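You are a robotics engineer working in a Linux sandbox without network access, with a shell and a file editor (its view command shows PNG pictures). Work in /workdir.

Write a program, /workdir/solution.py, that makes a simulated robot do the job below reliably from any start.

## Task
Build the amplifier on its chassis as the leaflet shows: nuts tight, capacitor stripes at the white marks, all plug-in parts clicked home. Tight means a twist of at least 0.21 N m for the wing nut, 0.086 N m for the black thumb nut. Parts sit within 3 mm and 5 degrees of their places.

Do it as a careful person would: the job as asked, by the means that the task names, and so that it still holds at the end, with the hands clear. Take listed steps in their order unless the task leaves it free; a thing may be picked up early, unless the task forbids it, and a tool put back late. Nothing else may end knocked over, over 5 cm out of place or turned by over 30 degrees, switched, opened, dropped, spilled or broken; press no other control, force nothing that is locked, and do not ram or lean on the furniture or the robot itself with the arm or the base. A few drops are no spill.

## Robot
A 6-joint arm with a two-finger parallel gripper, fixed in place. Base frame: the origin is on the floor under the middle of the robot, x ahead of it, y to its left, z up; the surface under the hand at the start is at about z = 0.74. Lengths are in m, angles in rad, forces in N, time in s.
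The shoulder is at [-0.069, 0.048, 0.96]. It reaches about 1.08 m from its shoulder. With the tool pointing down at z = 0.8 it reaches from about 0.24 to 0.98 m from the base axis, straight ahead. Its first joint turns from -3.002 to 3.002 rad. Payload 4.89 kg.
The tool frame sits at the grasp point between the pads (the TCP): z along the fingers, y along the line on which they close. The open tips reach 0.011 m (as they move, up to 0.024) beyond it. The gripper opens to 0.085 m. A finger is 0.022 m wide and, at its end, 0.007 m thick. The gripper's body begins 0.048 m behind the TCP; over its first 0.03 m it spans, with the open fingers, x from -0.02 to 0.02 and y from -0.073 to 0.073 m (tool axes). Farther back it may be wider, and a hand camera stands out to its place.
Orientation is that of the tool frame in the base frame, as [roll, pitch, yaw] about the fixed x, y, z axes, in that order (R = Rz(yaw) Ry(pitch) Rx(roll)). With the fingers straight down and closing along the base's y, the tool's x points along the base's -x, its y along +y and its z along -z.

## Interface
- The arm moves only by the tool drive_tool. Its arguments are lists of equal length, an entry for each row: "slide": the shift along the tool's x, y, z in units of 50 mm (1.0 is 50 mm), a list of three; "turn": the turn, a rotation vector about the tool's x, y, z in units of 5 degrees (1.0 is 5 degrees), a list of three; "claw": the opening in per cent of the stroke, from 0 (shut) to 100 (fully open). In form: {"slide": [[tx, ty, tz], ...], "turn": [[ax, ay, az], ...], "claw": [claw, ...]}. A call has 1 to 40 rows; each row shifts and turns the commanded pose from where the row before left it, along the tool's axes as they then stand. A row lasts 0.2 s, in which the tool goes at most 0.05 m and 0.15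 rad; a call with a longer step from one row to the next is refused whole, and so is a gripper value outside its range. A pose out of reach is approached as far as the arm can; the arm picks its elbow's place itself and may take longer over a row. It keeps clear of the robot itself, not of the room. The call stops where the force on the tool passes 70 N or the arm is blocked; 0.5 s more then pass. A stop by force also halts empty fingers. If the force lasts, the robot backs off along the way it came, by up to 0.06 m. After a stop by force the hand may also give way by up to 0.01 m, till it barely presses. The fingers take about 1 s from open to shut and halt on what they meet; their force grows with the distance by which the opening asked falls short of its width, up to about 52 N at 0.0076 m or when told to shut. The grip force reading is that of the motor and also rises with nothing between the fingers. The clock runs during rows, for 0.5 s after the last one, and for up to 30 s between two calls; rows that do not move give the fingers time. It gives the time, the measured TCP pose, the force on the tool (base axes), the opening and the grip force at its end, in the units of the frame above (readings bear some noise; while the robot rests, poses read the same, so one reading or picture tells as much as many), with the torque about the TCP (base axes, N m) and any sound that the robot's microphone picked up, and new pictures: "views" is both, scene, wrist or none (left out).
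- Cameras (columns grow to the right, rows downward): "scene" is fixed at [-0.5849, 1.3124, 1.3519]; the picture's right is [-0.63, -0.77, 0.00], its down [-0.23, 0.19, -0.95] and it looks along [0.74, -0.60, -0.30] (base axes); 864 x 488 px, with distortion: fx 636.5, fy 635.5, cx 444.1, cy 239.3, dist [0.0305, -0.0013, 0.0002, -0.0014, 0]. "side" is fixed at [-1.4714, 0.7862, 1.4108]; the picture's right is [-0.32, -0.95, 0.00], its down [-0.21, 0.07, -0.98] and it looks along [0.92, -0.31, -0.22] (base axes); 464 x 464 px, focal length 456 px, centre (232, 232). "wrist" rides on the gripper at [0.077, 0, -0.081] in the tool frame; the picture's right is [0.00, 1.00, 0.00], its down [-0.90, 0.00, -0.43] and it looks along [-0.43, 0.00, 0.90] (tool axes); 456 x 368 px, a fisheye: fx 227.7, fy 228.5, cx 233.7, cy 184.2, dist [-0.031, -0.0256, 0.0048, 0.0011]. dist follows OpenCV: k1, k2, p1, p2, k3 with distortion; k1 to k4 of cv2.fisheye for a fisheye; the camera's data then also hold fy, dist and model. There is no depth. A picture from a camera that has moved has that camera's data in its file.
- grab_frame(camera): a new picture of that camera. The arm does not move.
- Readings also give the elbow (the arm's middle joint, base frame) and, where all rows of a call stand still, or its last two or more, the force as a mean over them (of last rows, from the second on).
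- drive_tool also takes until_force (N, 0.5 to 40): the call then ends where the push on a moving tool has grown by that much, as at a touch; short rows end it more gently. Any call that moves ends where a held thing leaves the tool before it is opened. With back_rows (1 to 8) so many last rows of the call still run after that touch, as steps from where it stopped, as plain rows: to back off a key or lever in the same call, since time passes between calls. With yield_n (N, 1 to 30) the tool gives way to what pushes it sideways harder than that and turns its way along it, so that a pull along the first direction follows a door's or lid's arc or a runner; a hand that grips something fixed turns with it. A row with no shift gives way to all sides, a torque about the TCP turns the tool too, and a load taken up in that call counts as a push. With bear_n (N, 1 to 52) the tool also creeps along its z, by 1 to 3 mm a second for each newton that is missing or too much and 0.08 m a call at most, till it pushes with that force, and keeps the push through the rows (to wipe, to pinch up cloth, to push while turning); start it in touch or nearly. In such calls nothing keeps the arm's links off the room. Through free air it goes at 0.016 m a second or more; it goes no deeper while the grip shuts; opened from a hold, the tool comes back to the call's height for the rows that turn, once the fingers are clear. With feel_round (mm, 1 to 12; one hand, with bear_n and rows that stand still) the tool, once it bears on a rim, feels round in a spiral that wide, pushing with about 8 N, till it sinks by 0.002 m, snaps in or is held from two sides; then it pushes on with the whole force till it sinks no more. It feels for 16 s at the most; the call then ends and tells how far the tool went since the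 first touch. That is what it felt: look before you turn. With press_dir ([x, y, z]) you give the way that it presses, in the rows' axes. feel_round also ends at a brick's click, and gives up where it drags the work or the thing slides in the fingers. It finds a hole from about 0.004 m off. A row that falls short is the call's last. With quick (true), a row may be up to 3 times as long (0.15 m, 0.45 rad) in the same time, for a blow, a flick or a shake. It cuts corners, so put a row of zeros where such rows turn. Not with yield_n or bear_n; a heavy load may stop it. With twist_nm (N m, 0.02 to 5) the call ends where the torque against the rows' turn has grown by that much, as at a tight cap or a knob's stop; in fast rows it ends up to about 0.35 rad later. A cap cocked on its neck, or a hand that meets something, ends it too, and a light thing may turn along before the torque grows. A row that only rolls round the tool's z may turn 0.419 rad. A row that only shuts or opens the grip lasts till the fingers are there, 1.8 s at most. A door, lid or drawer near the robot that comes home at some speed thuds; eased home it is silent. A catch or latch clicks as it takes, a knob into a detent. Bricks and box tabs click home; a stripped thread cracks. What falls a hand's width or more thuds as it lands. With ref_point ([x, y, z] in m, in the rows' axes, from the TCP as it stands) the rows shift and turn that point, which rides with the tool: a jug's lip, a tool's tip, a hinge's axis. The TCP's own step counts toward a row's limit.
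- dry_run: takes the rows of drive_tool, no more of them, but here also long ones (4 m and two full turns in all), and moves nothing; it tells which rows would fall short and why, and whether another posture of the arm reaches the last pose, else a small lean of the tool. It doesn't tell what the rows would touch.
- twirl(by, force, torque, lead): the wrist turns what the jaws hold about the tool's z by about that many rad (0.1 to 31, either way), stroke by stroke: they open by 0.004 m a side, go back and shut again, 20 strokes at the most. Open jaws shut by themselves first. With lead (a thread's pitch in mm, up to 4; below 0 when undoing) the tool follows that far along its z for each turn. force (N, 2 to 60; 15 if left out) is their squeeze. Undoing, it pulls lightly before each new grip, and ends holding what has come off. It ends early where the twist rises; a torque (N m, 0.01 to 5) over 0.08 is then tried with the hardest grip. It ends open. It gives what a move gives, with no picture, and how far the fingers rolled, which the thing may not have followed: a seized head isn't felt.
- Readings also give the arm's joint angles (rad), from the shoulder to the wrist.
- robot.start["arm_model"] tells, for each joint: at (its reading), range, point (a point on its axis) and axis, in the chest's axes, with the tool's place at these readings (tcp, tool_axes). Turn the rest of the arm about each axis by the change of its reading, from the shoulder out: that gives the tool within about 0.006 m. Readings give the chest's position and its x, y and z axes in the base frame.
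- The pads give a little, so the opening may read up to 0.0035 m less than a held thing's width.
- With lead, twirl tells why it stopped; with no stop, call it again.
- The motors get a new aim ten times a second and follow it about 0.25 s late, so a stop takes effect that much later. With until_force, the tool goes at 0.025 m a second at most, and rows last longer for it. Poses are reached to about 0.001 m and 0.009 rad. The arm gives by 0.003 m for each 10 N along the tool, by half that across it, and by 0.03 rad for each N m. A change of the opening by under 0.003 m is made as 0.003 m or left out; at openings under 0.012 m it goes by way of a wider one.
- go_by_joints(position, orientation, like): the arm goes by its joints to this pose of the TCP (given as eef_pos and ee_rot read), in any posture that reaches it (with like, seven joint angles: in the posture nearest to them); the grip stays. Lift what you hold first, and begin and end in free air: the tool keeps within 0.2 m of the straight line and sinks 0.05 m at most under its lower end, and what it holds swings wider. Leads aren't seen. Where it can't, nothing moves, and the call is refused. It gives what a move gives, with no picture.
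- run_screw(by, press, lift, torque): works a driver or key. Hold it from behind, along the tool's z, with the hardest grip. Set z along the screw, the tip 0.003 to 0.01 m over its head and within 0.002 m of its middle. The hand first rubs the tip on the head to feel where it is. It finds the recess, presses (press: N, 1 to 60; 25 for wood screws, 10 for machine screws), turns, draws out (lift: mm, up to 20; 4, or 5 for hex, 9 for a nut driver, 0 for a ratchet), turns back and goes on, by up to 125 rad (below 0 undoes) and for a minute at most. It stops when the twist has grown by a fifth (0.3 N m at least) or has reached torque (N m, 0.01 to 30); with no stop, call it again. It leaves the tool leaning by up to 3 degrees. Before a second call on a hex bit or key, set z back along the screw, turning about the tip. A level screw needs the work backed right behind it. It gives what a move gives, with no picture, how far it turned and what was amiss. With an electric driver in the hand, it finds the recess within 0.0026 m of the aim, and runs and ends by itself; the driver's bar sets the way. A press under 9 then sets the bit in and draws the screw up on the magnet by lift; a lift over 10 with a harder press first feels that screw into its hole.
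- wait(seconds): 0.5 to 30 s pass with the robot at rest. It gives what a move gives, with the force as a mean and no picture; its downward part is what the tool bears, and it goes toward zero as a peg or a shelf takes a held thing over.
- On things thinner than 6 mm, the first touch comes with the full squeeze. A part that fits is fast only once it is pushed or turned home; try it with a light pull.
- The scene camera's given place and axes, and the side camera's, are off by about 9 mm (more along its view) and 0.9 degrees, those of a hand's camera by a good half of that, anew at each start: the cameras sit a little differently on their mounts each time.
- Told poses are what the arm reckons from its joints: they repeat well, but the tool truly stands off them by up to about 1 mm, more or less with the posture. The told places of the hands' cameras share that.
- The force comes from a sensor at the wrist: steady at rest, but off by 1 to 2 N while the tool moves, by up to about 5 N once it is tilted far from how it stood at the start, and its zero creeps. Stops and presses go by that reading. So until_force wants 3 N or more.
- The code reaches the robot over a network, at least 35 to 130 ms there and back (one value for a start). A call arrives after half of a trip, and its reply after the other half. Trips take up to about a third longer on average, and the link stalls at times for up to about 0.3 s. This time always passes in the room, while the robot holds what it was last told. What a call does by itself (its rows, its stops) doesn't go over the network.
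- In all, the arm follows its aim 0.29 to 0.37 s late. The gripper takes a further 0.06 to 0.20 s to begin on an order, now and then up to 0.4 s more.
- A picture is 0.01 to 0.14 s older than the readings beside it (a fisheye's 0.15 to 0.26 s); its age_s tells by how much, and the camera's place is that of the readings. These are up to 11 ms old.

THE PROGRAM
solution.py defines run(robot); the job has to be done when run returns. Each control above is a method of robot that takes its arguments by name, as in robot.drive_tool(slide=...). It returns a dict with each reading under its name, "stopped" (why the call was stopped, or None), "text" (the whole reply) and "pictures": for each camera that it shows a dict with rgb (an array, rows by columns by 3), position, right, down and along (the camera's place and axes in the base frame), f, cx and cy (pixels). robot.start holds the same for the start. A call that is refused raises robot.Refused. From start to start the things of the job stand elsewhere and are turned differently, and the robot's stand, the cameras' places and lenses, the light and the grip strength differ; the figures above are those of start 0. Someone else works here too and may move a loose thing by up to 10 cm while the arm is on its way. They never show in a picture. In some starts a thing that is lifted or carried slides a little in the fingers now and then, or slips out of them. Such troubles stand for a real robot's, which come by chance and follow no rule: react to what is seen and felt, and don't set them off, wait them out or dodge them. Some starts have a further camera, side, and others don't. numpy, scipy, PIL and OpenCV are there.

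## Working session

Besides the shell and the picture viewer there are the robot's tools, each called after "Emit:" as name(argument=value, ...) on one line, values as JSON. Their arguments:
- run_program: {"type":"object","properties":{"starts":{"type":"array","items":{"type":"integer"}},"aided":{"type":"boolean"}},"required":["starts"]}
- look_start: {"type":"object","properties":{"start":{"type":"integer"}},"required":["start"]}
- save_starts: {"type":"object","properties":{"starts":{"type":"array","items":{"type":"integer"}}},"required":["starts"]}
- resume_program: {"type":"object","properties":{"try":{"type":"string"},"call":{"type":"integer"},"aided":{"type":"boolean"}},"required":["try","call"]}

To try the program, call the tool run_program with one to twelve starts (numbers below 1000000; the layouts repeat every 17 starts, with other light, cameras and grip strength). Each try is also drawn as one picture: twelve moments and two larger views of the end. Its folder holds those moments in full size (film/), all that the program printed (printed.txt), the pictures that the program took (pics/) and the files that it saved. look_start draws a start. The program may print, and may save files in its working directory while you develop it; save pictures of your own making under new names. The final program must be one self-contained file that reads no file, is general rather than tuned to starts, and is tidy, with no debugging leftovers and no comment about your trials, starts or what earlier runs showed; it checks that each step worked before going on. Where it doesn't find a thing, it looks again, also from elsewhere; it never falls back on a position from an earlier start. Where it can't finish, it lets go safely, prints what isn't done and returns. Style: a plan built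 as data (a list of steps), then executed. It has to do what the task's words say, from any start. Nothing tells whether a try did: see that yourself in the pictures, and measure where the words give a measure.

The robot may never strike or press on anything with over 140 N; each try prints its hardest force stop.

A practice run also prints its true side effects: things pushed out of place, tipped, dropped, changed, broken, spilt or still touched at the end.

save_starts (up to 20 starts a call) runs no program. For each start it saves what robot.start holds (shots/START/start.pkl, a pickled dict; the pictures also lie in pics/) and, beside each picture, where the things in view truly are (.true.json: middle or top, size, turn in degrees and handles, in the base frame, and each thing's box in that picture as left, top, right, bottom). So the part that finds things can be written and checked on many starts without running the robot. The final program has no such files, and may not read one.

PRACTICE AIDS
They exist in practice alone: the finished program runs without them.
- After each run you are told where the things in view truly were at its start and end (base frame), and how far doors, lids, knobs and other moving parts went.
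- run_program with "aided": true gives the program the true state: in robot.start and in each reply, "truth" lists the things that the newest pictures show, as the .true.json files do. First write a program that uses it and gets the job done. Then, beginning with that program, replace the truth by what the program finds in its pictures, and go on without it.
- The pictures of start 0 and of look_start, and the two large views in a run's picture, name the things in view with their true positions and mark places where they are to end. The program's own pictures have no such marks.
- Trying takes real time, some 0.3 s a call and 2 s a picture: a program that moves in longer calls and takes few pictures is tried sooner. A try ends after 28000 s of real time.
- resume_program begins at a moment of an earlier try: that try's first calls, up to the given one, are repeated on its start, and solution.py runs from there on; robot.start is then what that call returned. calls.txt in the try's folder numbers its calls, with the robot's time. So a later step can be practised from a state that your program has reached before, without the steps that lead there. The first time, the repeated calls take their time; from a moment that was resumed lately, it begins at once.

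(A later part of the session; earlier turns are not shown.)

```bash
cd /workdir && cat src/p50_find.py; cat dev/st.py dev/ver.py | head -120
```

```text
# ---------------------------------------------------------------- telling paints apart

def likelihoods(view, colours):
    """The log-likelihood of every paint (last axis) for a view's colours, over an unknown one's."""
    result = np.empty(colours.shape[:-1] + (len(COLOURS),), np.float32)
    burnt_out = (colours * view.tint > 247) @ [1, 2, 4]
    for pattern in np.unique(burnt_out):
        where = burnt_out == pattern
        some, doubt = colours[where], np.diag([4.5 + 14 * (pattern >> k & 1) for k in range(3)]) ** 2
        for k, colour in enumerate(0.9 * COLOURS):
            cover = 0.27 ** 2 * np.outer(colour, colour) + GLOSS[k] ** 2 + doubt
            misfit = (((some - colour) @ np.linalg.inv(cover)) * (some - colour)).sum(-1)
            result[where, k] = 13 - 4.5 * np.log1p(misfit / 6) - 0.5 * np.linalg.slogdet(cover)[1]
    return result


def opened(mask, width):
    """A mask without what is narrower than a width."""
    return cv2.morphologyEx(np.uint8(mask), cv2.MORPH_OPEN, np.ones((width, width)))


def likeliest_paints(view):
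    """For every pixel its paint's number; -1 for an unknown one, HAND where nothing shows."""
    if view.paints is None:
        odds = likelihoods(view, view.image())
        view.paints = np.where(odds.max(-1) > -0.5, odds.argmax(-1), -1)
        view.paints[view.paints == HAND] = BLACK
        red, green, blue = np.moveaxis(view.image(2) + 1, -1, 0)
        too_yellow = opened(green / red - blue / green > 0.23, 5) > 0
        bench = opened((view.paints == BENCH) & ~too_yellow, 3)
        _, labels, stats, _ = cv2.connectedComponentsWithStats(bench, connectivity=4)
        view.paints[(view.paints == BENCH) & ((stats[labels, cv2.CC_STAT_AREA] < 1500) | (bench == 0))] = -1
        pixels = np.mgrid[:odds.shape[1], :odds.shape[0]].T
        fingers = trace([(finger_solids(view.gap), view.tool)], view.eye,
                        view.rays(pixels[::2, ::2].reshape(-1, 2)))[1] == HAND
        fingers = cv2.resize(np.uint8(fingers.reshape(pixels[::2, ::2].shape[:2])), odds.shape[1::-1])
        view.paints[~view.shows(pixels) | (cv2.dilate(fingers, np.ones((19, 19))) > 0)] = HAND
    return view.paints


def paints_at(view, points):
    paints = likeliest_paints(view)
    pixels = np.clip(np.rint(view.pixels(points)).astype(int), 0, np.array(paints.shape[::-1]) - 1)
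    return paints[pixels[..., 1], pixels[..., 0]]


def paint_numbers(names):
    return [PAINT_NAMES.index(name) for name in names.split()]


# ---------------------------------------------------------------- recognising parts

CELL = 0.002


class Window:
    """The pixels of a view around a point, in which a thing of some radius is sought."""

    def __init__(self, view, point, radius, reach, around=()):
        self.view = view
        per_metre = view.focal[0] / length(point - view.eye)
        self.step = max(0.8, radius * per_metre / (18 if radius < 0.1 else 36))
        self.reach = int(reach * per_metre / self.step + 1)
        half = int(1.1 * radius * per_metre / self.step + 4) + self.reach
        pixels = view.pixels(point) + self.step * np.mgrid[-half:half + 1, -half:half + 1].T
        inner = (slice(self.reach, -self.reach),) * 2
        ways = view.rays(pixels)
        self.ways = ways[inner]
        hand = (finger_solids(view.gap), view.tool)
        behind = trace([hand, *around], view.eye, ways.reshape(-1, 3))[1].reshape(ways.shape[:2])
        shown = view.shows(pixels, 2) & (cv2.dilate(np.uint8(behind == HAND), np.ones((3, 3))) == 0)
        odds = likelihoods(view, view.sample(pixels, 1 if self.step < 2 else 2))
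        self.paints = 1 / (1 + np.exp(np.maximum(odds.max(-1, keepdims=True), 0) - odds - 2))
        self.ground = np.maximum(np.take_along_axis(self.paints, behind[..., None], -1)[..., 0],
                                 self.paints[..., [BENCH, WOOD]].max(-1))
        self.paints[~shown], self.ground[~shown] = 0.4, 0.7
        self.bare = np.float32(behind == BENCH)

    def match(self, kind, pose):
        """How alike the kind looks here, from 0 to 1, and the pose slid to where it does most."""
        depth, paint, _, _ = trace([(kind.solids, pose)], self.view.eye, self.ways.reshape(-1, 3))
        paint = np.where(np.isfinite(depth), paint, -1).reshape(self.ways.shape[:2])
        body = np.uint8(paint >= 0)
        if not body.any() or body.all():
            return 0.0, pose

        def mean(picture, mask):
            return cv2.matchTemplate(np.ascontiguousarray(picture), np.float32(mask / mask.sum()),
                                     cv2.TM_CCORR)

        masks = {k: paint == k for k in np.unique(paint) if k >= 0}
        weights = {k: mask.sum() ** 0.6 for k, mask in masks.items()}
        inside = sum(weights[k] * mean(self.paints[..., k], mask) for k, mask in masks.items())
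        own = self.paints[..., list(masks)].max(-1)
        outside = mean(np.maximum(self.ground * (1 - 0.6 * own * self.bare), 0.6 * (1 - own)),
                       cv2.dilate(body, np.ones((7, 7))) > body)
        scores = inside / sum(weights.values()) * outside
        cell = np.array(np.unravel_index(scores.argmax(), scores.shape))
        middle = kind.middle_at(pose)
        there = self.view.pixels(middle) + (cell[::-1] - self.reach) * self.step
        return float(scores.max()), shift(*self.view.on_level(there, middle[2]) - middle) @ pose


def orientations(kind, stances, step=15):
    """A kind's orientations on a level, as far as they look different."""
    for stance in stances:
        upright, level = abs(stance[2, 2]) > 0.99, abs(stance[2, 2]) < 0.01
        for yaw in np.arange(0, 360 / (kind.twins if upright else 1 + (level and kind.two_ended)), step):
            yield turn(yaw * DEG * Z) @ stance


def tumbled(kind):
    """Stances all round, for a part that may lean on something. The main board is too broad to tip over."""
    tilts = (10, 20) if kind is BOARD else range(0, 91 if kind.two_ended else 181, 30)
    for tilt in tilts:
        count = 1 if tilt in (0, 180) else 12 if 60 <= tilt <= 120 else 8
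        for spin in np.arange(0, 360 / kind.twins, 360 / count):
            yield turn(tilt * DEG * Y) @ turn(spin * DEG * Z)


def recognise(views, kind, point, level, reach, around=(), stances=None):
    """The score and pose of a kind that rests on a level, about where the first view sees a point.

    The first view proposes poses, and all views judge them.
    """
    view = views[0]
    window = Window(view, point, kind.radius, reach, around)
    found = []
    for orientation in orientations(kind, stances or kind.stances):
        height = kind.middle_at(kind.resting(orientation, point, level))[2]
        place = view.on_level(view.pixels(point), height)
        found.append(window.match(kind, kind.resting(orientation, place, level)))
    found.sort(key=lambda match: -match[0])
    others = [Window(other, kind.middle_at(found[0][1]), 1.2 * kind.radius, 2 * MM, around)
              for other in views[1:]]
    return max(((np.mean([score] + [other.match(kind, pose)[0] for other in others]), pose)
                for score, pose in found[:12]), key=lambda match: match[0])


def recognise_in_turn(views, *sought):
    """As recognise, but each of the views proposes poses."""
    return max((recognise(views[k:] + views[:k], *sought) for k in range(len(views))),
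               key=lambda match: match[0])


def clash(kind, pose, around):
    """What speaks against a pose in which some of a part's bulk would lie within other things."""
    depths = [np.full(len(kind.core), 1.0)]
    for solids, other in around:
        points = carry(inverse(other) @ pose, kind.core)
        depths += [solid.distance(points) for solid in solids]
    return 2 * np.mean(np.min(depths, 0) < -0.5 * MM)


def borne_out(views, kind, pose, leeway, around):
    """The pose near a guess that fits best, and its merit where false looks are likely."""
    pose, fit = fit_pose(views, kind.solids, pose, leeway, around, WIDE_TO_FINE, strict=True)
    windows = [Window(view, kind.middle_at(pose), kind.radius, MM, around) for view in views]
    likeness = np.mean([window.match(kind, pose)[0] for window in windows])
    return fit + likeness - clash(kind, pose, around), pose


def by_stripe(views, pose):
    """A capacitor's pose, spun and perhaps turned over to where views show its stripe on its top."""
    angles = np.arange(120) * 3 * DEG
    ways = np.c_[np.cos(angles), np.sin(angles), 0 * angles]
    ring = (np.multiply.outer((7.5, 8.5, 9.5), ways) + STRIPE_TOP * Z) * MM
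    options = []
    for end in (pose, CAPACITOR.turned_over(pose)):
        points = carry(end, ring)
        lights = [view.sample(view.pixels(points)).mean((0, 2)) for view in views
                  if unit(view.eye - points[0, 0]) @ end[:3, 2] > 0.25]
        if not lights:
            options.append((0.0, end))
            continue
        light = np.mean([light - np.median(light) for light in lights], 0)
        sectors = (ways @ ways.T > math.cos(20 * DEG)) @ light / 13
        white = (ways @ ways[sectors.argmax()] > 0.7) * np.clip(2 * light / (sectors.max() + 1) - 0.5, 0, 1)
        options.append((sectors.max() - 25, end @ turn(heading(white @ ways) * Z)))
    return max(options, key=lambda option: option[0])[1]


def best_views(views, point, count):
    """The nearest views that show a point well."""
    ring = point + 0.012 * np.array([X, -X, Y, -Y])
    good = [view for view in views if (paints_at(view, ring) != HAND).all()]
    return sorted(good, key=lambda view: length(view.eye - point))[:count]


def patches(view, kind, level):
    """The middles of a view's patches that have a kind's colours and could be of its size."""
    mask = np.isin(likeliest_paints(view), paint_numbers(kind.colours))
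    _, _, stats, centres = cv2.connectedComponentsWithStats(np.uint8(mask))
    for (*_, wide, high, area), centre in zip(stats[1:], centres[1:]):
        point = view.on_level(centre, level + kind.middle[2])
        far = length(point - view.eye)
        across = 2 * kind.radius * view.focal[0] / far
        if (view.eye[2] - level > 0.6 * far and area > max(6, 0.04 * across ** 2)
                and max(wide, high) < 1.4 * across + 4):
            yield point


def changes(view, kind, level, newer=()):
    """The points where something other than wood has turned up since the earlier view.

    newer are models of things that are known to have come since.
    """
    cells = cells_under(view, level + kind.middle[2])
    old, new = (either.sample(either.pixels(cells), 1.5) for either in (view.earlier, view))
    paints = paints_at(view, cells)
    shown = (paints != HAND) & (paints_at(view.earlier, cells) != HAND)
    new *= np.median(old[shown] / (new[shown] + 1), 0)
    slack = 5 + 0.06 * old + 0.15 * cv2.morphologyEx(old, cv2.MORPH_GRADIENT, np.ones((3, 3)))
    changed = shown & (np.abs(new - old) > slack).any(-1) & ~np.isin(paints, (BENCH, WOOD))
    changed[changed] = np.isinf(trace(newer, view.eye, unit(cells[changed] - view.eye))[0])
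    return cells[peaks(changed, kind)]


def cells_under(view, height):
    return level_cells(shift(*view.eye[:2], height), (-0.25, -0.25), (0.25, 0.25), CELL)


def peaks(marked, kind):
    """The cells round which marked ones gather to about a kind's size."""
    share = cv2.GaussianBlur(np.float32(marked), (0, 0), 0.4 * kind.radius / CELL)
    return (share > 0.12) & (share == cv2.dilate(share, np.ones((int(kind.radius / CELL),) * 2)))


def sightings(views, kind, level, wanted, around=(), hints=patches, stances=None):
    """Scores and poses, best first, of what looks like a kind at the points that are wanted."""
    tried, found = [], []
    for point, view in sorted(((point, view) for view in views for point in hints(view, kind, level)
                               if wanted(point)), key=lambda pair: length(pair[0] - pair[1].eye)):
        if all(length((point - other)[:2]) > 0.7 * kind.radius + 0.004 for other in tried):
            tried.append(point)
            judges = [view] + [other for other in best_views(views, point, 3) if other is not view]
            found.append(recognise(judges[:3], kind, point, level, 0.5 * kind.radius, around, stances))
    return sorted(found, key=lambda match: -match[0])


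# ---------------------------------------------------------------- big things, seen from above

def level_cells(frame, low, high, pitch):
    xs, ys = (np.arange(a, b, pitch) for a, b in zip(low, high))
    return carry(frame, np.stack([*np.meshgrid(xs, ys), np.zeros((len(ys), len(xs)))], -1))


def best_oblong(filled, bare, pitch, half, yaws, open_back=False):
    """The score, cell and yaw of the oblong that is best filled and has a bare rim round it."""
    reach = int((length(half) + 0.03) / pitch)
    offsets = np.mgrid[-reach:reach + 1, -reach:reach + 1].T * pitch
    found = []
    for yaw in yaws:
        local = offsets @ turn(yaw * Z)[:2, :2]
        beyond = (np.abs(local) - half).max(-1)
        rim = (beyond > 0.003) & (beyond < 0.025) & (local[..., 1] < (half[1] if open_back else 1))
        inside, rim = np.float32((beyond < 0) / (beyond < 0).sum()), np.float32(rim / rim.sum())
        score = (cv2.filter2D(np.float32(filled), -1, inside - rim)
                 * np.minimum(1, 2 * cv2.filter2D(np.float32(bare), -1, rim)))
        found.append((score.max(), np.unravel_index(score.argmax(), score.shape), yaw))
    return max(found)


def chassis_guess(view):
    """Where a view shows a blue-grey oblong of the chassis's size with wood round it, or None."""
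    cells = level_cells(shift(*view.eye[:2], BENCH_HEIGHT + 0.012), (-0.65, -0.65), (0.65, 0.65), 0.005)
    paints = paints_at(view, cells)
    score, cell, yaw = best_oblong(np.isin(paints, paint_numbers('chassis grey steel navy blue fins')),
                                   paints == BENCH, 0.005, (0.162, 0.082), np.arange(60) * 3 * DEG)
    return shift(*cells[cell][:2], BENCH_HEIGHT) @ turn(yaw * Z) if score > 0.45 else None


def assembly_guess(view, last):
    """Where a view shows the chassis, with whatever is fitted to it, near its last pose."""
    cells = level_cells(last @ shift(0, 0, 0.012), (-0.32, -0.26), (0.32, 0.26), 0.005)
    paints = paints_at(view, cells)
    _, cell, yaw = best_oblong(~np.isin(paints, (BENCH, HAND)), paints == BENCH, 0.005, (0.162, 0.082),
                               np.arange(-60, 61, 3) * DEG)
    return shift(*(cells[cell] - place_of(last))[:2], 0) @ last @ turn(yaw * Z)


def fit_chassis(view, guess):
    """Its pose on the bench, and the score. The fit leaves the height free: the lens is not yet gauged."""
    leeway = (0.03, 0.03, 0.02) + ON_LEVEL[3:]
    pose, score = max((fit_pose([view], CHASSIS.solids, guess @ turn(yaw * Z), leeway, (), WIDE_TO_COARSE)
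                       for yaw in (0, math.pi)), key=lambda fit: fit[1])
    return shift(0, 0, BENCH_HEIGHT - pose[2, 3]) @ pose, score


class Relief:
    """How high unknown things may stand on the bench: all space that no view shows to be empty."""

    LOW, HIGH, PITCH = np.array([-0.85, -0.5]), np.array([0.9, 0.65]), 0.005

    def __init__(self, views, frame):
        self.frame = frame
        self.cells = level_cells(frame, self.LOW, self.HIGH, self.PITCH)
        paints = np.array([paints_at(view, self.cells) for view in views])
        seen, bare = (paints != HAND).sum(0), (paints == BENCH).sum(0)
        self.bare = bare > 0.2 * seen
        wide = opened(self.bare, 9)
        self.bench = cv2.fillConvexPoly(0 * wide, cv2.convexHull(cv2.findNonZero(wide)), 1) > 0
        standing = opened(self.bench & ~self.bare & (seen > 1), 3) > 0
        self.heights = np.zeros(standing.shape, np.float32)
        for height in np.arange(0.01, 0.31, 0.01):
            self.heights[standing] = height
            paints = np.array([paints_at(view, self.cells[standing] + height * Z) for view in views])
            standing[standing] = (paints == BENCH).sum(0) < np.clip((paints != HAND).sum(0) / 3, 1, 2)
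        self.surveyed = self.heights.copy()

    def leaflet(self):
        """The pose of the leaflet that stands behind the frame's origin, or None."""
        behind = np.abs(carry(inverse(self.frame), self.cells)[..., 0]) < 0.45
        score, cell, yaw = best_oblong((self.heights > 0) & behind, self.bare, self.PITCH,
                                       (0.212, 0.07), np.arange(-40, 41, 1.5) * DEG, open_back=True)
        pose = self.frame @ turn(yaw * Z)
        pose[:3, 3] = self.cells[cell]
        return pose @ shift(0, -0.07, 0) if score > 0.65 else None

    def leave_out(self, models):
        """Forgets what stands where some (kind, pose) do, down to what they rest on."""
        self.heights = self.surveyed.copy()
        for kind, pose in models:
            corners = np.int32(np.rint(self.index(carry(pose, kind.corners))))
            mask = cv2.fillConvexPoly(np.zeros(self.heights.shape, np.uint8), cv2.convexHull(corners), 1)
            near = cv2.dilate(mask, np.ones((5, 5))) > 0
            under = max(0, kind.lowest(pose) - self.frame[2, 3] - 0.003)
            self.heights[near] = np.minimum(self.heights[near], under)

    def index(self, points):
        return (carry(inverse(self.frame), points)[..., :2] - self.LOW) / self.PITCH

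    def at(self, picture, points):
        cells = np.clip(np.rint(self.index(points)).astype(int), 0, np.array(picture.shape[::-1]) - 1)
        return picture[cells[..., 1], cells[..., 0]]
from lib import *
def state(path):
    class U(pickle.Unpickler):
        def persistent_load(s,i): return None if i=='robot' else KINDS[i]
    return shim(U(open(path,"rb")).load()[0])
import glob,re
def views_of(r):
    lens=pickle.load(open(r+'lens.pkl','rb')); L=[l.split() for l in open(r+'views.txt')]
    F=sorted(glob.glob(r+'pics/*_wrist.png'),key=lambda f:int(f.split('/')[-1].split('_')[0]))[1:]
    assert len(F)>=len(L),(len(F),len(L))
    return {int(n):(f,float(g)) for (n,g),f in zip(L,F)},lens
def show(m): return None if m is None else f'c{m.cost:.2f} {lean_of(m.source@m.hold)/DEG:.0f}/{lean_of(m.goal@m.hold)/DEG:.0f} w{m.width*1e3:.0f} tip {np.round(carry(m.hold,[0,0,tip_depth(m.width)])*1e3,1).tolist()}'
def load(path):
    class U(pickle.Unpickler):
        def persistent_load(s,i): return None if i=='robot' else KINDS[i]
    return U(open(path,'rb')).load()
from st import *
def pics(r): return sorted(glob.glob(r+'/pics/*_wrist.png'),key=lambda f:int(f.split('/')[-1].split('_')[0]))
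def gauge(r):
    F=pics(r); lens=Lens(); prev=None
    for i,f in enumerate(F[1:12],1):
        v=loadp(f,lens); g=chassis_guess(v)
        if g is not None and prev is not None:
            C,s=fit_chassis(v,g)
            if s>.3: break
        prev=g
    V=[v]
    for f in F[i+1:i+26]:
        w=loadp(f,lens); e=carry(inverse(C),w.eye)
        if any(length(e[:2]-(x,y))<.004 and h-.004<e[2]<h+.1 for x,y,h,_,_ in GAUGING) and len(V)<7: V.append(w)
    return lens,fit_lens(lens,V,CHASSIS.solids,C),F
def records(F,lens,C):
    R=[]
    for f in F[30:]:
        d=json.load(open(f[:-4]+'.json')); e=carry(inverse(C),np.array(d['position']))
        if any(length(e-(x,y,.2))<.012 for x,y in OVER_ASSEMBLY): R.append(f)
    return R
if __name__=='__main__':
    r='/workdir/runs/058_start116'
    lens,C,F=gauge(r); print(as_six(lens.error))
    R=records(F,lens,C); V=[loadp(f,lens) for f in R[-2:]]+[loadp(r+'/pics/1262_wrist.png',lens,.02),loadp(r+'/pics/1297_wrist.png',lens,.014),loadp(r+'/pics/1378_wrist.png',lens,.014)]
    B,s=fit_pose(V[:2],BOARD.solids,C@PLAN[4].seat,ASKEW); print('board',as_six(inverse(C@PLAN[4].seat)@B),s)
    T=[]
    others=[(st.kind.solids,B@st.seat) for st in PLAN[9:16]]
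    for st in PLAN[13:15]:
        P,s=fit_pose(V,CARD.solids,B@st.seat,ASKEW,[(BOARD.solids,B)]+[o for o in others if length(place_of(o[1])-place_of(B@st.seat))>.001])
        x=as_six(inverse(B@st.seat)@P); print(st.name,x[:3]*1e3,x[3:]/DEG,s)
        T+=[overlay(v,CARD.solids,P,dots=False) for v in V[1:]]
    save('c116',grid(T,4))
```

```bash
cd /workdir/dev && cat sheet.py; sed -n 1,80p lib.py; sed -n 1,90p ../src/p10_solid.py; ls ../runs/075_start151/pics | grep png | sort -n | tr '\n' ' ' | sed 's/_wrist.png//g'
```

```text
import sys
from ver import *
r,a,b=sys.argv[1],int(sys.argv[2]),int(sys.argv[3]); step=int(sys.argv[4]) if len(sys.argv)>4 else 1; k=float(sys.argv[5]) if len(sys.argv)>5 else .5
T=[]
F=[f for f in pics('/workdir/runs/'+r) if a<=int(f.split('/')[-1].split('_')[0])<=b][::step]
for f in F[:36]:
    im=cv2.imread(f)[:320,40:420]; im=cv2.resize(im,None,fx=k,fy=k,interpolation=cv2.INTER_AREA); im=(255*(im/255.)**.8).astype(np.uint8); cv2.putText(im,f.split('/')[-1].split('_')[0],(3,14),0,.5,(255,255,255),1); T.append(im)
print(len(F)); save('sheet',grid(T,int(1400/T[0].shape[1])))
"""loads the source parts into one namespace"""
import glob as _g, pickle, sys, os, time, json
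for _f in sorted(_g.glob('/workdir/src/p*.py')):
    exec(compile(open(_f).read(),_f,'exec'))
np.set_printoptions(precision=4,suppress=True,linewidth=170)
def loadv(f,lens,gap=0.085):
    d=pickle.load(open(f,'rb')); v=View(d['pic'],lens,d.get('gap',gap)); v.d=d; v.name=os.path.basename(f)[:-4]; return v
def grid(T,k):
    T=list(T); h=max(t.shape[0] for t in T); w=max(t.shape[1] for t in T)
    T=[np.pad(t,((0,h-t.shape[0]),(0,w-t.shape[1]),(0,0))) for t in T]
    while len(T)%k: T.append(T[0]*0)
    return np.vstack([np.hstack(T[i:i+k]) for i in range(0,len(T),k)])
def overlay(v,solids,pose,around=(),size=420,gamma=.75,box=None,label=None,dots=True):
    e=Edges(v,solids,pose,around,spacing=1.3)
    px=e.pixels if len(e.pixels) else v.pixels(place_of(pose))[None]
    c=(px.min(0)+px.max(0))/2; h=(px.max(0)-px.min(0)).max()/2+10
    if box is not None: c,h=box
    k=size/(2*h); M=np.array([[k,0,size/2-k*c[0]],[0,k,size/2-k*c[1]]])
    im=cv2.warpAffine(v.raw[...,::-1].copy(),M,(size,size),flags=cv2.INTER_CUBIC)
    im=(255*(im/255.)**gamma).astype(np.uint8)
    if len(e.pixels) and dots:
        s=e.support(np.zeros(len(e.pixels)))
        for p,q in zip(e.pixels,s):
            cv2.circle(im,tuple(int(a) for a in np.rint((M@np.r_[p,1])*8)),6,(0,255,0) if q>.2 else (0,255,255) if q>-.2 else (255,0,255),-1,cv2.LINE_AA,3)
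    cv2.putText(im,f'{label or getattr(v,"name","")} {e.score():.2f}',(3,14),0,.5,(255,255,255),1,cv2.LINE_AA)
    return im
def save(name,im): cv2.imwrite(f'/workdir/pics/{name}.png',im)
def fitdims(build,dims,views,pose,lens,fixed=(),cam=False,posedof=(1,1,0,0,0,1),iters=((2,4),(1,3),(1,2),(1,2)),perview=0.0003,around=(),sig=2.0):
    """dims: dict of mm values. Fits dims, pose and optionally the mount."""
    names=[k for k in dims if k not in fixed]; dims=dict(dims); nv=len(views); off=np.zeros((nv,3))
    for scale,reach in iters:
        S=build(**dims); E=[];J=[]
        pert=[build(**{**dims,k:dims[k]+1e-4}) for k in names]
        for vi,v in enumerate(views):
            P=shift(*off[vi])@pose
            e=Edges(v,S,P,around,scale=scale,reach=reach,spacing=3.137); 
            if not len(e.points): continue
            C=inverse(v.pose)@P; eye=carry(inverse(P),v.eye); cols=[]
            e.step=3.137*scale*length(place_of(P)-v.eye)/v.focal[0]; e.all_points=np.vstack([s.edges(eye,e.step)[0] for s in S if s.sharp]); e.kept=lengths(e.points[:,None]-e.all_points).argmin(1)
            for Sp in pert:
                pts=np.vstack([s.edges(eye,e.step)[0] for s in Sp if s.sharp])
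                if len(pts)!=len(e.all_points): cols.append(np.zeros(len(e.points))); continue
                cols.append(((v.project(carry(C,pts[e.kept]))-e.pixels)*e.across).sum(1)/1e-4)
            for a in np.eye(6): cols.append(e.predicted(inverse(v.pose)@turned_about(shift(*a[:3]*1e-6)@P,place_of(P),a[3:]*1e-6))/1e-6)
            for a in np.eye(6): cols.append(e.predicted(inverse(v.pose@nudge(a*1e-6))@P)/1e-6)
            B=np.zeros((len(e.points),3*nv))
            for k in range(3): B[:,3*vi+k]=cols[len(names)+k]
            E.append(e); J.append(np.c_[np.array(cols).T,B])
        lee=np.r_[np.full(len(names),sig),np.array(posedof)*[.01,.01,.01,.1,.1,.1]+1e-9,(np.array([.005]*3+[.02]*3) if cam else np.full(6,1e-9)),np.full(3*nv,perview+1e-9)]
        x=np.zeros(len(lee)); JJ=np.vstack(J); x0=np.r_[np.zeros(len(names)+12),off.ravel()]
        for slack in (2,1.2,.8,.5,.4,.4):
            F=[e.matches(j@x,slack) for e,j in zip(E,J)]
            r=(np.concatenate([f[0] for f in F])-JJ@x); w=np.concatenate([f[1] for f in F])/(1+(r/slack/scale)**2)/(.6*scale)**2
            N=JJ.T@(JJ*w[:,None])+np.diag(lee**-2.); x=x+np.linalg.solve(N,JJ.T@(w*r)-(x+x0)/lee**2)
        n=len(names)
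        for k,d in zip(names,x): dims[k]+=d
        pose=turned_about(shift(*x[n:n+3])@pose,place_of(pose)+x[n:n+3],x[n+3:n+6]); lens.error=lens.error@nudge(x[n+6:n+12]); off+=x[n+12:].reshape(-1,3)
    sd=np.sqrt(np.diag(np.linalg.inv(N)))
    print('rms',np.sqrt((w*r*r).sum()/w.sum()).round(3),'score',np.mean([e.score() for e in E]).round(2),'pose',as_six(pose),'mount',as_six(lens.error),'off sd mm',off.std(0)*1000)
    print(', '.join(f'{k}={dims[k]:.2f}'+(f'(±{s:.1f})' if s>.15 else '') for k,s in zip(names,sd)))
    return dims,pose,off
def ortho(v,pose,hx,hy,res,z=0):
    Xg,Yg=np.meshgrid(np.arange(-hx,hx,res),-np.arange(-hy,hy,res)-res*0)
    m=v.pixels(carry(pose,np.stack([Xg,Yg,Xg*0+z],-1))).astype(np.float32)
    return cv2.remap(v.raw[...,::-1].copy(),m[...,0],m[...,1],cv2.INTER_CUBIC)
def G(d): return type('o',(),d)
def loadp(f,lens,gap=0.085):
    d=json.load(open(f[:-4]+'.json')); d['rgb']=cv2.imread(f)[...,::-1].copy(); v=View(d,lens,gap); v.name=f.split('/')[-3][-7:]+'/'+f.split('/')[-1][:3]; return v
def survey(s):
    r=f'/workdir/data/{s}/'; lens=Lens(); C,lens.error=pickle.load(open(r+'cal.pkl','rb'))
    return C,[loadv(f,lens) for f in sorted(_g.glob(r+'sv*.pkl'))],[loadv(f,lens) for f in sorted(_g.glob(r+'cal?.pkl'))],pickle.load(open(r+'truth.pkl','rb'))
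TRUE={'rubber pad':PAD,'ring transformer':RING,'clamp disc':DISC,'green main board':BOARD,'wing nut':WING_NUT,'black thumb nut':THUMB_NUT,'yellow fuse cover':COVER,'blue relay':RELAY,'striped capacitor':CAPACITOR,'red amplifier card':CARD,'blue control board':CONTROL,'grey ribbed knob':GREY_KNOB,'orange ribbed knob':ORANGE_KNOB,'white ceramic fuse':FUSE}
KINDS={k.name:k for k in list(globals().values()) if isinstance(k,Kind)}
def world_of(s):
    "world from the truth-seeded poses"
    C,V,K,truth=survey(s); V=V+K[:1]; w=World(); R=Relief(V,C); w.things=[Thing(CHASSIS,C,True),Thing(LEAFLET,R.leaflet())]
    w.things+=[Thing(KINDS[n],P) for n,P in pickle.load(open('/workdir/dev/poses.pkl','rb'))[s] if n!='disc rest']
    F=sightings(V,CARD_RACK,.74,lambda p:length(p-carry(C,[.24,-.05,0]))<.06); w.things.append(Thing(CARD_RACK,F[0][1]))
    for t in w.things: R.leave_out(t.kind,t.pose,.012 if t.kind not in (PAD,DISC) else .02)
    w.take_relief(R); return w,C
# ---------------------------------------------------------------- solid models

# Colour under neutral light, and how far highlights may stray from it.
PAINTS = {
    'bench': ((182, 156, 118), 8), 'hand': ((40, 37, 33), 15), 'wood': ((140, 108, 72), 7),
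    'chassis': ((96, 105, 111), 14), 'brass': ((110, 92, 42), 20), 'steel': ((148, 146, 140), 42),
    'black': ((48, 45, 41), 13), 'white': ((196, 190, 176), 22), 'grey': ((118, 114, 108), 20),
    'green': ((45, 96, 57), 11), 'blue': ((55, 82, 136), 26), 'navy': ((54, 51, 53), 17),
    'red': ((122, 48, 41), 19), 'yellow': ((192, 156, 55), 22), 'orange': ((165, 88, 40), 18),
    'fins': ((126, 124, 118), 36), 'gold': ((160, 130, 55), 12), 'paper': ((205, 200, 192), 15),
}
PAINT_NAMES = list(PAINTS)
COLOURS = np.array([colour for colour, _ in PAINTS.values()], float)
GLOSS = np.array([gloss for _, gloss in PAINTS.values()], float)
BENCH, HAND, WOOD, BLACK = (PAINT_NAMES.index(name) for name in ('bench', 'hand', 'wood', 'black'))


class Circle:
    def __init__(self, radius):
        self.radius = radius
        self.corners = radius * np.array([[math.cos(a), math.sin(a)]
                                          for a in np.arange(12) * math.tau / 12])

    def crossing(self, start, ways):
        """Where rays enter and leave, with the normal and the number of the side at the entry."""
        a, b = np.maximum((ways ** 2).sum(1), 1e-12), ways @ start
        square = b * b - a * (start @ start - self.radius ** 2)
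        root = np.sqrt(np.maximum(square, 0))
        enter = np.where(square > 0, (-b - root) / a, 1e3)
        leave = np.where(square > 0, (-b + root) / a, -1e3)
        normal = (start + ways * enter[:, None]) / self.radius
        return enter, leave, normal, np.zeros(len(ways), int)

    def rim(self, spacing):
        count = max(8, int(math.tau * self.radius / spacing))
        angles = (np.arange(count) + 0.5) * math.tau / count
        out = np.c_[np.cos(angles), np.sin(angles)]
        return self.radius * out, out @ [[0, 1], [-1, 0]]

    def uprights(self, eye):
        spread = math.acos(min(1.0, self.radius / max(length(eye), 1e-9)))
        angles = heading(eye) + np.array([-spread, spread])
        return self.radius * np.c_[np.cos(angles), np.sin(angles)]

    def distance(self, points):
        return np.hypot(points[:, 0], points[:, 1]) - self.radius


class Polygon:
    """Convex, with its corners counter-clockwise."""

    def __init__(self, corners):
        self.corners = np.array(corners, float)
        self.sides = np.roll(self.corners, -1, 0) - self.corners
        self.normals = unit(self.sides) @ [[0, -1], [1, 0]]
        self.offsets = (self.normals * self.corners).sum(1)

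    def crossing(self, start, ways):
        slope = ways @ self.normals.T
        t = (self.offsets - self.normals @ start) / np.where(np.abs(slope) < 1e-9, 1e-9, slope)
        entries = np.where(slope <= -1e-9, t, -1e3)
        side = entries.argmax(1)
        return entries.max(1), np.where(slope > -1e-9, t, 1e3).min(1), self.normals[side], side

    def rim(self, spacing):
        points, ways = [], []
        for corner, side in zip(self.corners, self.sides):
            count = max(1, int(length(side) / spacing))
            points.append(corner + np.outer((np.arange(count) + 0.5) / count, side))
            ways.append(np.tile(unit(side), (count, 1)))
        return np.vstack(points), np.vstack(ways)

    def uprights(self, eye):
        return self.corners

    def distance(self, points):
        return (self.normals @ points.T - self.offsets[:, None]).max(0)


def outline(size):
    """From millimetres: a diameter, a rectangle's two sides, or a list of corners."""
    if np.ndim(size) == 0:
        return Circle(size * MM / 2)
    if np.ndim(size) == 1:
        return Polygon(np.array([[-1, -1], [1, -1], [1, 1], [-1, 1]]) * size * MM / 2)
    return Polygon(np.array(size) * MM)


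class Solid:
    """An outline drawn out along one axis from span[0] to span[1] (mm), perhaps with a bore."""
000_scene.png 000_side.png 000 003 006 009 011 014 016 019 021 024 026 029 032 034 037 039 042 045 048 050 053 055 058 061 074 110 112 115 117 120 122 135 170 172 174 177 179 181 193 209 212 214 216 218 221 243 246 248 250 261 346 348 350 352 354 356 368 385 387 389 391 393 396 398 400 402 424 426 428 431 442 683 685 687 689 691 694 715 717 719 721 732 824 826 828 830 832 834 842 846 886 888 890 892 894 896 905 909 949 951 953 956 958 960 979 981 983 985 996 1033 1035 1037 1039 1041 1043 1054 1056 1058 1060 1062 1064 1066 1068 1070 1081 1083 1085 1087 1089 1091 1093 1096 1098 1119 1121 1123 1125 1146 1149 1151 1155 1166 1168 1170 1172 1174 1176 1178 1180 1183 1186 1188 1191 1193 1195 1197 1199 1201 1204 1206 1208 1210 1212 1214 1217 1219 1221 1223 1225 1227 1229 1231 1233 1235 1237 1240 1242 1244 1246 1248 1250 1252 1254 1256 1258 1260 1262 1264 1266 1268 1270 1272 1293 1295 1297 1301 1321 1323 1325 1327 1338 1367 1369 1371 1373 1375 1377 1398 1400 1402 1405 1426 1428 1430 1432 1443 1471 1473 1475 1477 1479 1481 1493 1521 1523 1525 1527 1529 1531 1553 1555 1557 1560 1580 1582 1584 1586 1597 1626 1628 1630 1632 1634 1636 1657 1659 1661 1664 1683 1685 1687 1689 1711 1713 1715 1718 1738 1740 1742 1744 1765 1767 1769 1773 1794 1796 1798 1800 1802 1804 1825 1827 1829 1832 1852 1854 1857 1859 1876 1878 1880 1883 1904 1906 1908 1910 1928 1930 1932 1935 1957 1959 1961 1963 1965 1967 1989 1991 1993 1996 2016 2018 2020 2022 2034 
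```

```bash
cd /workdir && sed -n 225,365p src/p60_world.py
```

```text
        failed = sum(np.abs(np.diag(inverse(snag) @ tool)).min() > 0.9
                     for snag in self.world.snags_at(place_of(tool)))
        return (0.3 * max(0, 1 - room / 0.015) + 0.3 * max(0, 0.6 - angles[2])
                + 0.01 * angles[5] ** 2 + 0.15 * lean_of(tool) ** 2 + 0.8 * failed)

    def seating_costs(self, thing, pose, tips, grip, places):
        """The cost of each place of the tips about a pose of the tips; inf where they do not fit."""
        tool = tips @ shift(0, 0, -tip_depth(grip.width))
        skin = np.vstack([finger_points(grip.opening), finger_points(grip.width + 0.0025)])
        lowest = (carry(tool, skin[:, :3])[:, 2] - skin[:, 3]).min() + places @ tool[2, :3]
        floor = thing.kind.lowest(pose) + MM if thing.kind.cradled else self.world.level - grip.dip
        fit, costs = np.flatnonzero(lowest > floor), np.full(len(places), np.inf)
        cost = self.posture_cost(tool, [thing]) if len(fit) else None
        if cost is not None:
            points = carry(tool, skin[None, :, :3] + places[fit, None])
            own = self.world.room(points, skin[:, 3], only=[Thing(thing.kind, pose)]).min(1)
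            points += grip.dip * Z
            ground = self.world.headroom(points, skin[:, 3]).min(1)
            room = self.world.room(points, skin[:, 3], [thing], only=self.world.things).min(1)
            cost += np.array([0.1, 0.5]) @ np.maximum(0, 1 - np.array([ground, room]) / 0.002)
            costs[fit] = np.where(np.min([ground, room, own], 0) > 0, cost, np.inf)
        return costs

    def moves(self, thing, goals, lean=LEAN_LIMIT, sight=-math.pi / 2):
        """Ways to take a thing to any of some poses, best first. There, the tool leans by so much at
        most, and the camera looks down on the fingers at the angle of sight at least."""
        kind, found, known = thing.kind, [], {}

        def suitable(poses, spread, most_lean, least_sight):
            """The poses in which the frame keeps to both limits and its fingers stand about level."""
            ups = poses[:, 2, :3] @ frame[:3, :3]
            slopes, sights = np.abs(ups[:, 1]), ups @ unit(place_of(CAMERA_IN_TOOL))
            good = (slopes < 0.4) & (-ups[:, 2] >= math.cos(most_lean)) & (sights >= math.sin(least_sight))
            return poses[good & (slopes <= slopes[good].min(initial=1) + spread)]

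        def costs_at(pose):
            tips = pose @ frame
            key = (grip, places.tobytes(), *np.round(tips[:3].ravel(), 4))
            if key not in known:
                known[key] = self.seating_costs(thing, pose, tips, grip, places)
            return known[key] + 3 * abs(tips[2, 1])

        sources = np.array(kind.same_as(thing.pose))
        goals = np.array([same for goal in goals for same in kind.same_as(goal)]).reshape(-1, 4, 4)
        for grip, frame, patch in grip_frames(kind, thing.pose):
            starts, ends = suitable(sources, 1, LEAN_LIMIT, -math.pi / 2), suitable(goals, 0.1, lean, sight)
            if not len(starts) or not len(ends):
                continue
            places, worth = seatings(patch, grip.least)
            start_costs = np.array([costs_at(start) for start in starts])
            for goal in ends if np.isfinite(start_costs).any() else ():
                total = grip.cost + costs_at(goal) + start_costs.min(0) - worth
                best = total.argmin()
                if np.isfinite(total[best]):
                    hold = frame @ shift(*places[best] - tip_depth(grip.width) * Z)
                    found.append(Move(total[best], hold, grip.width, grip.opening,
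                                      starts[start_costs[:, best].argmin()], goal))
        return sorted(found, key=lambda move: move.cost)

    def spots(self, thing, towards, count=4):
        """Roomy places on the bench, well within reach, to put a thing down on its way."""
        relief, free = self.world.relief, self.world.free_distance([thing])
        cells = relief.cells[..., :2]
        out = lengths(cells - self.kinematics.base[:2])
        way = lengths(cells - thing.middle[:2]) + lengths(cells - towards[:2])
        awkward = np.maximum(0, np.abs(out - 0.6) - 0.14)
        worth = np.minimum(free, thing.kind.radius + 0.06) - 0.06 * way - awkward
        for _ in range(count):
            spot = cells.reshape(-1, 2)[worth.argmax()]
            worth[lengths(cells - spot) < 0.09] = -1
            yield spot, free

    def resting_places(self, thing, stance, spot, free):
        """Poses of a thing in a stance on a spot that leave room round it."""
        kind = thing.kind
        low, high = kind.corners.min(0), kind.corners.max(0)
        box = np.stack(np.meshgrid(*np.linspace(low, high, 9).T), -1).reshape(-1, 3)
        poses = [kind.resting(orientation, spot, self.world.level)
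                 for tilt in (kind.tilts if stance is UPRIGHT else [0])
                 for orientation in orientations(kind, [stance @ turn(tilt * DEG * X)], 30)]
        return [pose for pose in poses if self.world.relief.at(free, carry(pose, box)).min() > 0.012]

    def route(self, thing, goal, lean, stops):
        """The first move of a way to a goal on which a thing is put down so many times; or None.

        At its last stop it stands upright, if it is of a kind that can, and tilts little if it can.
        A capacitor goes to its goal with its stripe towards the camera.
        """
        if not stops:
            moves = self.moves(thing, [goal], lean, 10 * DEG)
            if thing.kind is CAPACITOR:
                moves = [move for move in moves if move.hold[0, 0] > 0.8]
            return next(iter(moves), None)
        upright = [stance for stance in thing.kind.stances if stance is UPRIGHT]
        others = [stance for stance in thing.kind.stances + thing.kind.tumbles if stance is not UPRIGHT]
        source = thing.pose
        for stance in (upright or others) if stops == 1 else others:
            for spot, free in self.spots(thing, place_of(goal), 4 // stops):
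                moves, tried = self.moves(thing, self.resting_places(thing, stance, spot, free)), []
                for move in sorted(moves, key=lambda move: move.cost + (0.8 < move.goal[2, 2] < 0.93)):
                    settled = righted(thing.kind, move.goal, stance)
                    new = all(length(settled[:3, 2] - axis) > 0.01 for axis in tried)
                    if new and len(tried) < 12 // stops ** 2:
                        tried.append(settled[:3, 2])
                        thing.pose = settled
                        onward = self.route(thing, goal, lean, stops - 1)
                        thing.pose = source
                        if onward:
                            return move
        return None

    def way_out(self, thing):
        """A move that turns a thing as far as may be to how it is laid out, to settle; or None."""
        spot, free = next(self.spots(thing, thing.middle))
        for share, height in itertools.product((1, 5 / 6, 2 / 3, 1 / 2, 1 / 3, 0), (0, 0.005)):
            stance = righted(thing.kind, thing.pose, thing.kind.stances[0], share)
            goals = [shift(0, 0, height) @ pose for pose in self.resting_places(thing, stance, spot, free)]
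            for move in self.moves(thing, goals):
                return move
        return None

    def way_into_open(self, thing):
        """The level direction in which least stands round a thing."""
        ways = np.array([turn(k * 15 * DEG * Z)[:3, 0] for k in range(24)])
        foot = np.r_[thing.middle[:2], thing.kind.lowest(thing.pose) + 0.003]
        rings = foot + np.multiply.outer(np.arange(0.004, thing.kind.radius + 0.035, 0.003), ways)
        blocked = (self.world.room(rings, 0.0015, [thing]) < 0).mean(0)
        return ways[(np.maximum(0, ways @ ways.T + 0.3) ** 2 @ blocked).argmin()]

    def rolls_over(self, tips, gap, thing):
        """The tool straight down with its tips at a point, rolls from there, and the room at each."""
        tool = pointing_down(tips + tip_depth(gap) * Z, heading(tips - self.kinematics.base))
        if (angles := self.kinematics.joints(tool, -1)) is not None:
            tool = tool @ turn(-angles[5] * Z)
        rolls, skin = np.arange(-160, 161, 2.5) * DEG, finger_points(gap)
        poses = [tool @ turn(roll * Z) for roll in rolls]
        room = self.world.room(np.array([carry(pose, skin[:, :3]) for pose in poses]), skin[:, 3], [thing])
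        barred = [self.posture_cost(pose, [thing]) is None for pose in poses]
        return tool, rolls, np.where(barred, -1, room.min(1))

    def lifts(self, pose, angles, height):
```

```bash
cd /workdir/dev && python sheet.py 075_start151 1266 1600 1 .52; sed -n 90,175p ../src/p10_solid.py; cat ../src/p20_fit.py | sed -n 60,200p
```

```text
50
    """An outline drawn out along one axis from span[0] to span[1] (mm), perhaps with a bore."""

    def __init__(self, paint, size, span, at=(0, 0), bore=None, axis=2, sharp=True):
        self.paint = PAINT_NAMES.index(paint)
        self.outline = outline(size)
        self.bore = None if bore is None else outline(bore)
        self.low, self.high = span[0] * MM, span[1] * MM
        self.axes = np.roll(np.eye(3), 2 - axis, 0)
        self.origin = np.array([at[0], at[1], 0]) * MM
        self.sharp = sharp
        self.corners = self.outward(self.drawn_out(self.outline.corners, (self.low, self.high)))
        self.middle = (self.corners.min(0) + self.corners.max(0)) / 2
        self.radius = lengths(self.corners - self.middle).max() * 1.04

    @staticmethod
    def drawn_out(points, heights):
        return np.vstack([np.c_[points, np.full(len(points), h)] for h in heights])

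    def inward(self, points):
        return points @ self.axes.T - self.origin

    def outward(self, points):
        return (points + self.origin) @ self.axes

    def cast(self, eye, ways):
        """For each ray: the depth of its hit (inf for none), the normal and the face's number."""
        start, ways = self.inward(eye), ways @ self.axes.T
        rise = np.where(np.abs(ways[:, 2]) < 1e-9, 1e-9, ways[:, 2])
        ends = np.array([(self.low - start[2]) / rise, (self.high - start[2]) / rise])
        enter, leave, normal, side = self.outline.crossing(start[:2], ways[:, :2])
        on_end = ends.min(0) > enter
        depth, leave = np.maximum(enter, ends.min(0)), np.minimum(leave, ends.max(0))
        normal = np.where(on_end[:, None], np.outer(-np.sign(rise), Z), np.c_[normal, 0 * rise])
        face = np.where(on_end, 0, 2 + side)
        if self.bore is not None:
            first, last, _, _ = self.bore.crossing(start[:2], ways[:, :2])
            inside = (first <= depth) & (depth < last)
            depth, face = np.where(inside, last, depth), np.where(inside, 1, face)
            normal[inside] = 0
        return np.where((depth < leave) & (depth > 0), depth, np.inf), normal @ self.axes, face

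    def edges(self, eye, spacing):
        """Points on the edges that may show from the eye, and the edges' directions."""
        points, ways = [], []
        for shape in filter(None, (self.outline, self.bore)):
            rim, along = shape.rim(spacing)
            points.append(self.drawn_out(rim, (self.low, self.high)))
            ways.append(self.drawn_out(along, (0, 0)))
        count = int((self.high - self.low) / spacing)
        if count:
            heights = self.low + (np.arange(count) + 0.5) / count * (self.high - self.low)
            points.append(self.drawn_out(self.outline.uprights(self.inward(eye)[:2]), heights))
            ways.append(np.tile(Z, (len(points[-1]), 1)))
        return self.outward(np.vstack(points)), np.vstack(ways) @ self.axes

    def distance(self, points):
        local = self.inward(points)
        across = self.outline.distance(local[:, :2])
        if self.bore is not None:
            across = np.maximum(across, -self.bore.distance(local[:, :2]))
        along = np.maximum(self.low - local[:, 2], local[:, 2] - self.high)
        return (np.hypot(np.maximum(across, 0), np.maximum(along, 0))
                + np.minimum(np.maximum(across, along), 0))


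def trace(scene, eye, ways):
    """Casts rays into a list of (solids, pose): depth, paint, face number and normal of each."""
    depth = np.full(len(ways), np.inf)
    paint, face = np.full(len(ways), BENCH), np.zeros(len(ways), int)
    normal = np.tile(Z, (len(ways), 1))
    number = 0
    for solids, pose in scene:
        start, local = carry(inverse(pose), eye), ways @ pose[:3, :3]
        for solid in solids:
            number += 16
            towards = solid.middle - start
            near = np.flatnonzero((local @ towards) ** 2 > towards @ towards - solid.radius ** 2)
            if len(near):
                t, out, side = solid.cast(start, local[near])
                first = t < depth[near] - 1e-6
                hit = near[first]
                depth[hit], paint[hit], face[hit] = t[first], solid.paint, number + side[first]
                normal[hit] = out[first] @ pose[:3, :3].T
    return depth, paint, face, normal

    def project(self, local):
        radius = np.hypot(local[..., 0], local[..., 1])
        angle = np.arctan2(radius, local[..., 2])
        bent = angle * np.polyval(self.bend, np.minimum(angle, 1.4) ** 2) / np.maximum(radius, 1e-9)
        return self.centre + self.focal * local[..., :2] * bent[..., None]

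    def pixels(self, points):
        return self.project(carry(inverse(self.pose), points))

    def rays(self, pixels):
        flat = (pixels - self.centre) / self.focal
        bent = angle = np.maximum(np.linalg.norm(flat, axis=-1, keepdims=True), 1e-9)
        for _ in range(6):
            angle = bent / np.polyval(self.bend, np.minimum(angle, 1.4) ** 2)
        return np.concatenate([flat / bent * np.sin(angle), np.cos(angle)], -1) @ self.pose[:3, :3].T

    def on_level(self, pixels, height):
        ways = self.rays(np.asarray(pixels, float))
        return self.eye + ways * (height - self.eye[2]) / np.minimum(ways[..., 2:], -1e-3)

    def shows(self, pixels, margin=5):
        """Which pixels lie in the lens's circle and clear of the gripper's body."""
        rows, columns = self.raw.shape[:2]
        u, v = pixels[..., 0], pixels[..., 1]
        aside = np.abs(u - self.centre[0])
        return ((np.minimum(u, v) > margin) & (u < columns - margin) & (v < rows - 45 - margin)
                & (lengths(pixels - self.centre) < 0.96 * self.focal[0] - margin)
                & ((v < 268 - margin) | (aside < 1050 * self.gap - 5)))

    def sample(self, pixels, scale=1):
        grid = pixels.astype(np.float32)
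        return cv2.remap(self.image(scale), grid[..., 0], grid[..., 1], cv2.INTER_CUBIC,
                         borderMode=cv2.BORDER_REPLICATE)


# ---------------------------------------------------------------- fitting models to pictures

TAPS = np.arange(-3.0, 3.1)
FINE_TAPS = np.arange(-4.75, 4.8, 0.5)
APART = np.abs(FINE_TAPS[:, None] - FINE_TAPS)
BLUR = np.exp(-0.5 * ((TAPS[:, None] - FINE_TAPS) / 0.8) ** 2)
BLUR /= BLUR.sum(1, keepdims=True)
GRAIN = np.eye(3 * len(TAPS)) * 3.0 ** 2
MIDDLING = np.tile(0.7 * COLOURS[BENCH], len(TAPS))
ANYTHING = GRAIN + np.kron(BLUR @ np.exp(-APART / 25) @ BLUR.T, 55 ** 2 + np.eye(3) * 22 ** 2)


def appearance(scene, eye, ways):
    """The colour, paint and face that a scene shows along each of some rays."""
    _, paint, face, normal = trace(scene, eye, ways.reshape(-1, 3))
    colour = COLOURS[paint] * (0.68 + 0.32 * np.maximum(normal[:, 2:], 0))
    return colour.reshape(ways.shape), paint.reshape(ways.shape[:-1]), face.reshape(ways.shape[:-1])


def log_density(error, covariance):
    misfit = ((error @ np.linalg.inv(covariance)) * error).sum(-1)
    return (-0.5 * (8 + error.shape[-1]) * np.log1p(misfit / 8)
            - 0.5 * np.linalg.slogdet(covariance)[1][..., None])


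def profile_odds(seen, colour, paint, face):
    """The log-likelihood of the colours seen across edges, given how a scene appears there."""
    alike = (face[:, :, None] == face[:, None, :]) * np.exp(-0.5 * (APART / 12) ** 2)
    cover = GRAIN + np.kron(BLUR @ alike @ BLUR.T, np.eye(3) * 7 ** 2)
    for change in (0.3 * colour, np.repeat(GLOSS[paint][..., None], 3, -1)):
        effect = np.einsum('tf,nfc->ntcf', BLUR, change).reshape(len(colour), len(GRAIN), -1)
        cover += effect @ alike @ effect.transpose(0, 2, 1)
    return log_density(seen - (BLUR @ colour).reshape(len(colour), 1, -1), cover)


class Edges:
    """How well a view bears out a model's edges, for each shift across each of them.

    The colours across an edge are taken as a Gaussian process around the model's colours, which
    lets every face vary in shade and gloss. The evidence is its odds against an arbitrary picture
    and, if strict, also against the scene without the model.
    """

    def __init__(self, view, solids, pose, around=(), scale=1, reach=3, spacing=3.5, strict=False):
        self.view = view
        eye = view.eye
        step = spacing * scale * length(place_of(pose) - eye) / view.focal[0]
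        found = [s.edges(carry(inverse(pose), eye), step) for s in solids if s.sharp]
        points, ways = np.vstack([f[0] for f in found]), np.vstack([f[1] for f in found])
        world = carry(pose, points)
        pixels = view.pixels(world)
        along = view.pixels(carry(pose, points + ways * MM)) - pixels
        across = unit(along) @ [[0, 1], [-1, 0]]
        scene = [(solids, pose), (finger_solids(view.gap), view.tool), *around]
        far = lengths(world - eye)
        keep = np.flatnonzero(view.shows(pixels) & (lengths(along) * far > 0.07))
        keep = keep[trace(scene, eye, unit(world[keep] - eye))[0] > far[keep] - 0.3 * MM]
        taps = view.rays(pixels[keep, None] + across[keep, None] * FINE_TAPS[:, None] * scale)
        looks = [appearance(some, eye, taps) for some in (scene, scene[1:])[:1 + strict]]
        _, paint, face = looks[0]
        half = len(FINE_TAPS) // 2
        good = (face[:, half - 1] != face[:, half]) & ~(paint[:, 3:-3] == HAND).any(1)
        keep = keep[good]
        self.points, self.pixels, self.across = points[keep], pixels[keep], across[keep]
        self.shifts = np.arange(-reach, reach + 0.1, 0.5) * scale
        self.scale = scale
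        self.evidence = np.zeros((0, len(self.shifts)))
        if len(keep):
            seen = self.profiles(reach)
            own, *rivals = (profile_odds(seen, *(part[good] for part in look)) for look in looks)
            self.evidence = own - np.max([log_density(seen - MIDDLING, ANYTHING), *rivals], 0)

    def profiles(self, reach):
        """The picture's colours across each edge point, for each shift."""
        offsets = np.arange(TAPS[0] - reach, TAPS[-1] + reach + 0.1, 0.5) * self.scale
        line = self.view.sample(self.pixels[:, None] + self.across[:, None] * offsets[:, None], self.scale)
        windows = np.arange(len(self.shifts))[:, None] + 2 * np.arange(len(TAPS))
        return line[:, windows].reshape(len(line), len(self.shifts), -1)

    def support(self, shifts):
        """The bounded evidence of every edge point at these shifts (points along the last axis)."""
        index = np.rint((shifts - self.shifts[0]) / (0.5 * self.scale)).astype(int)
        index = np.clip(index, 0, len(self.shifts) - 1)
        return np.tanh(self.evidence / 8)[np.arange(len(self.evidence)), index]

    def score(self):
        return float(self.support(np.zeros(len(self.evidence))).sum() / (len(self.evidence) + 3))

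    def matches(self, predicted, slack):
        """The likeliest shift of each edge point near the predicted one, and its weight."""
        rows = np.arange(len(self.evidence))
        pull = 0.5 * ((self.shifts - predicted[:, None]) / (slack * self.scale)) ** 2
        best = np.clip((self.evidence - pull).argmax(1), 1, len(self.shifts) - 2)
        before, peak, after = (self.evidence[rows, best + k] for k in (-1, 0, 1))
        bend = np.maximum(2 * peak - before - after, 1e-6)
        within = np.clip((after - before) / (2 * bend), -1, 1)
        weight = bend / (bend + 1.5) / (1 + np.exp(-np.clip(peak / 2, -20, 20)))
        return self.shifts[best] + within * 0.5 * self.scale, weight * (np.abs(within) < 1)

    def predicted(self, camera_from_model):
        moved = self.view.project(carry(camera_from_model, self.points)) - self.pixels
        return (moved * self.across).sum(1)


def settle(edge_sets, poses_for, leeway, values=None):
```

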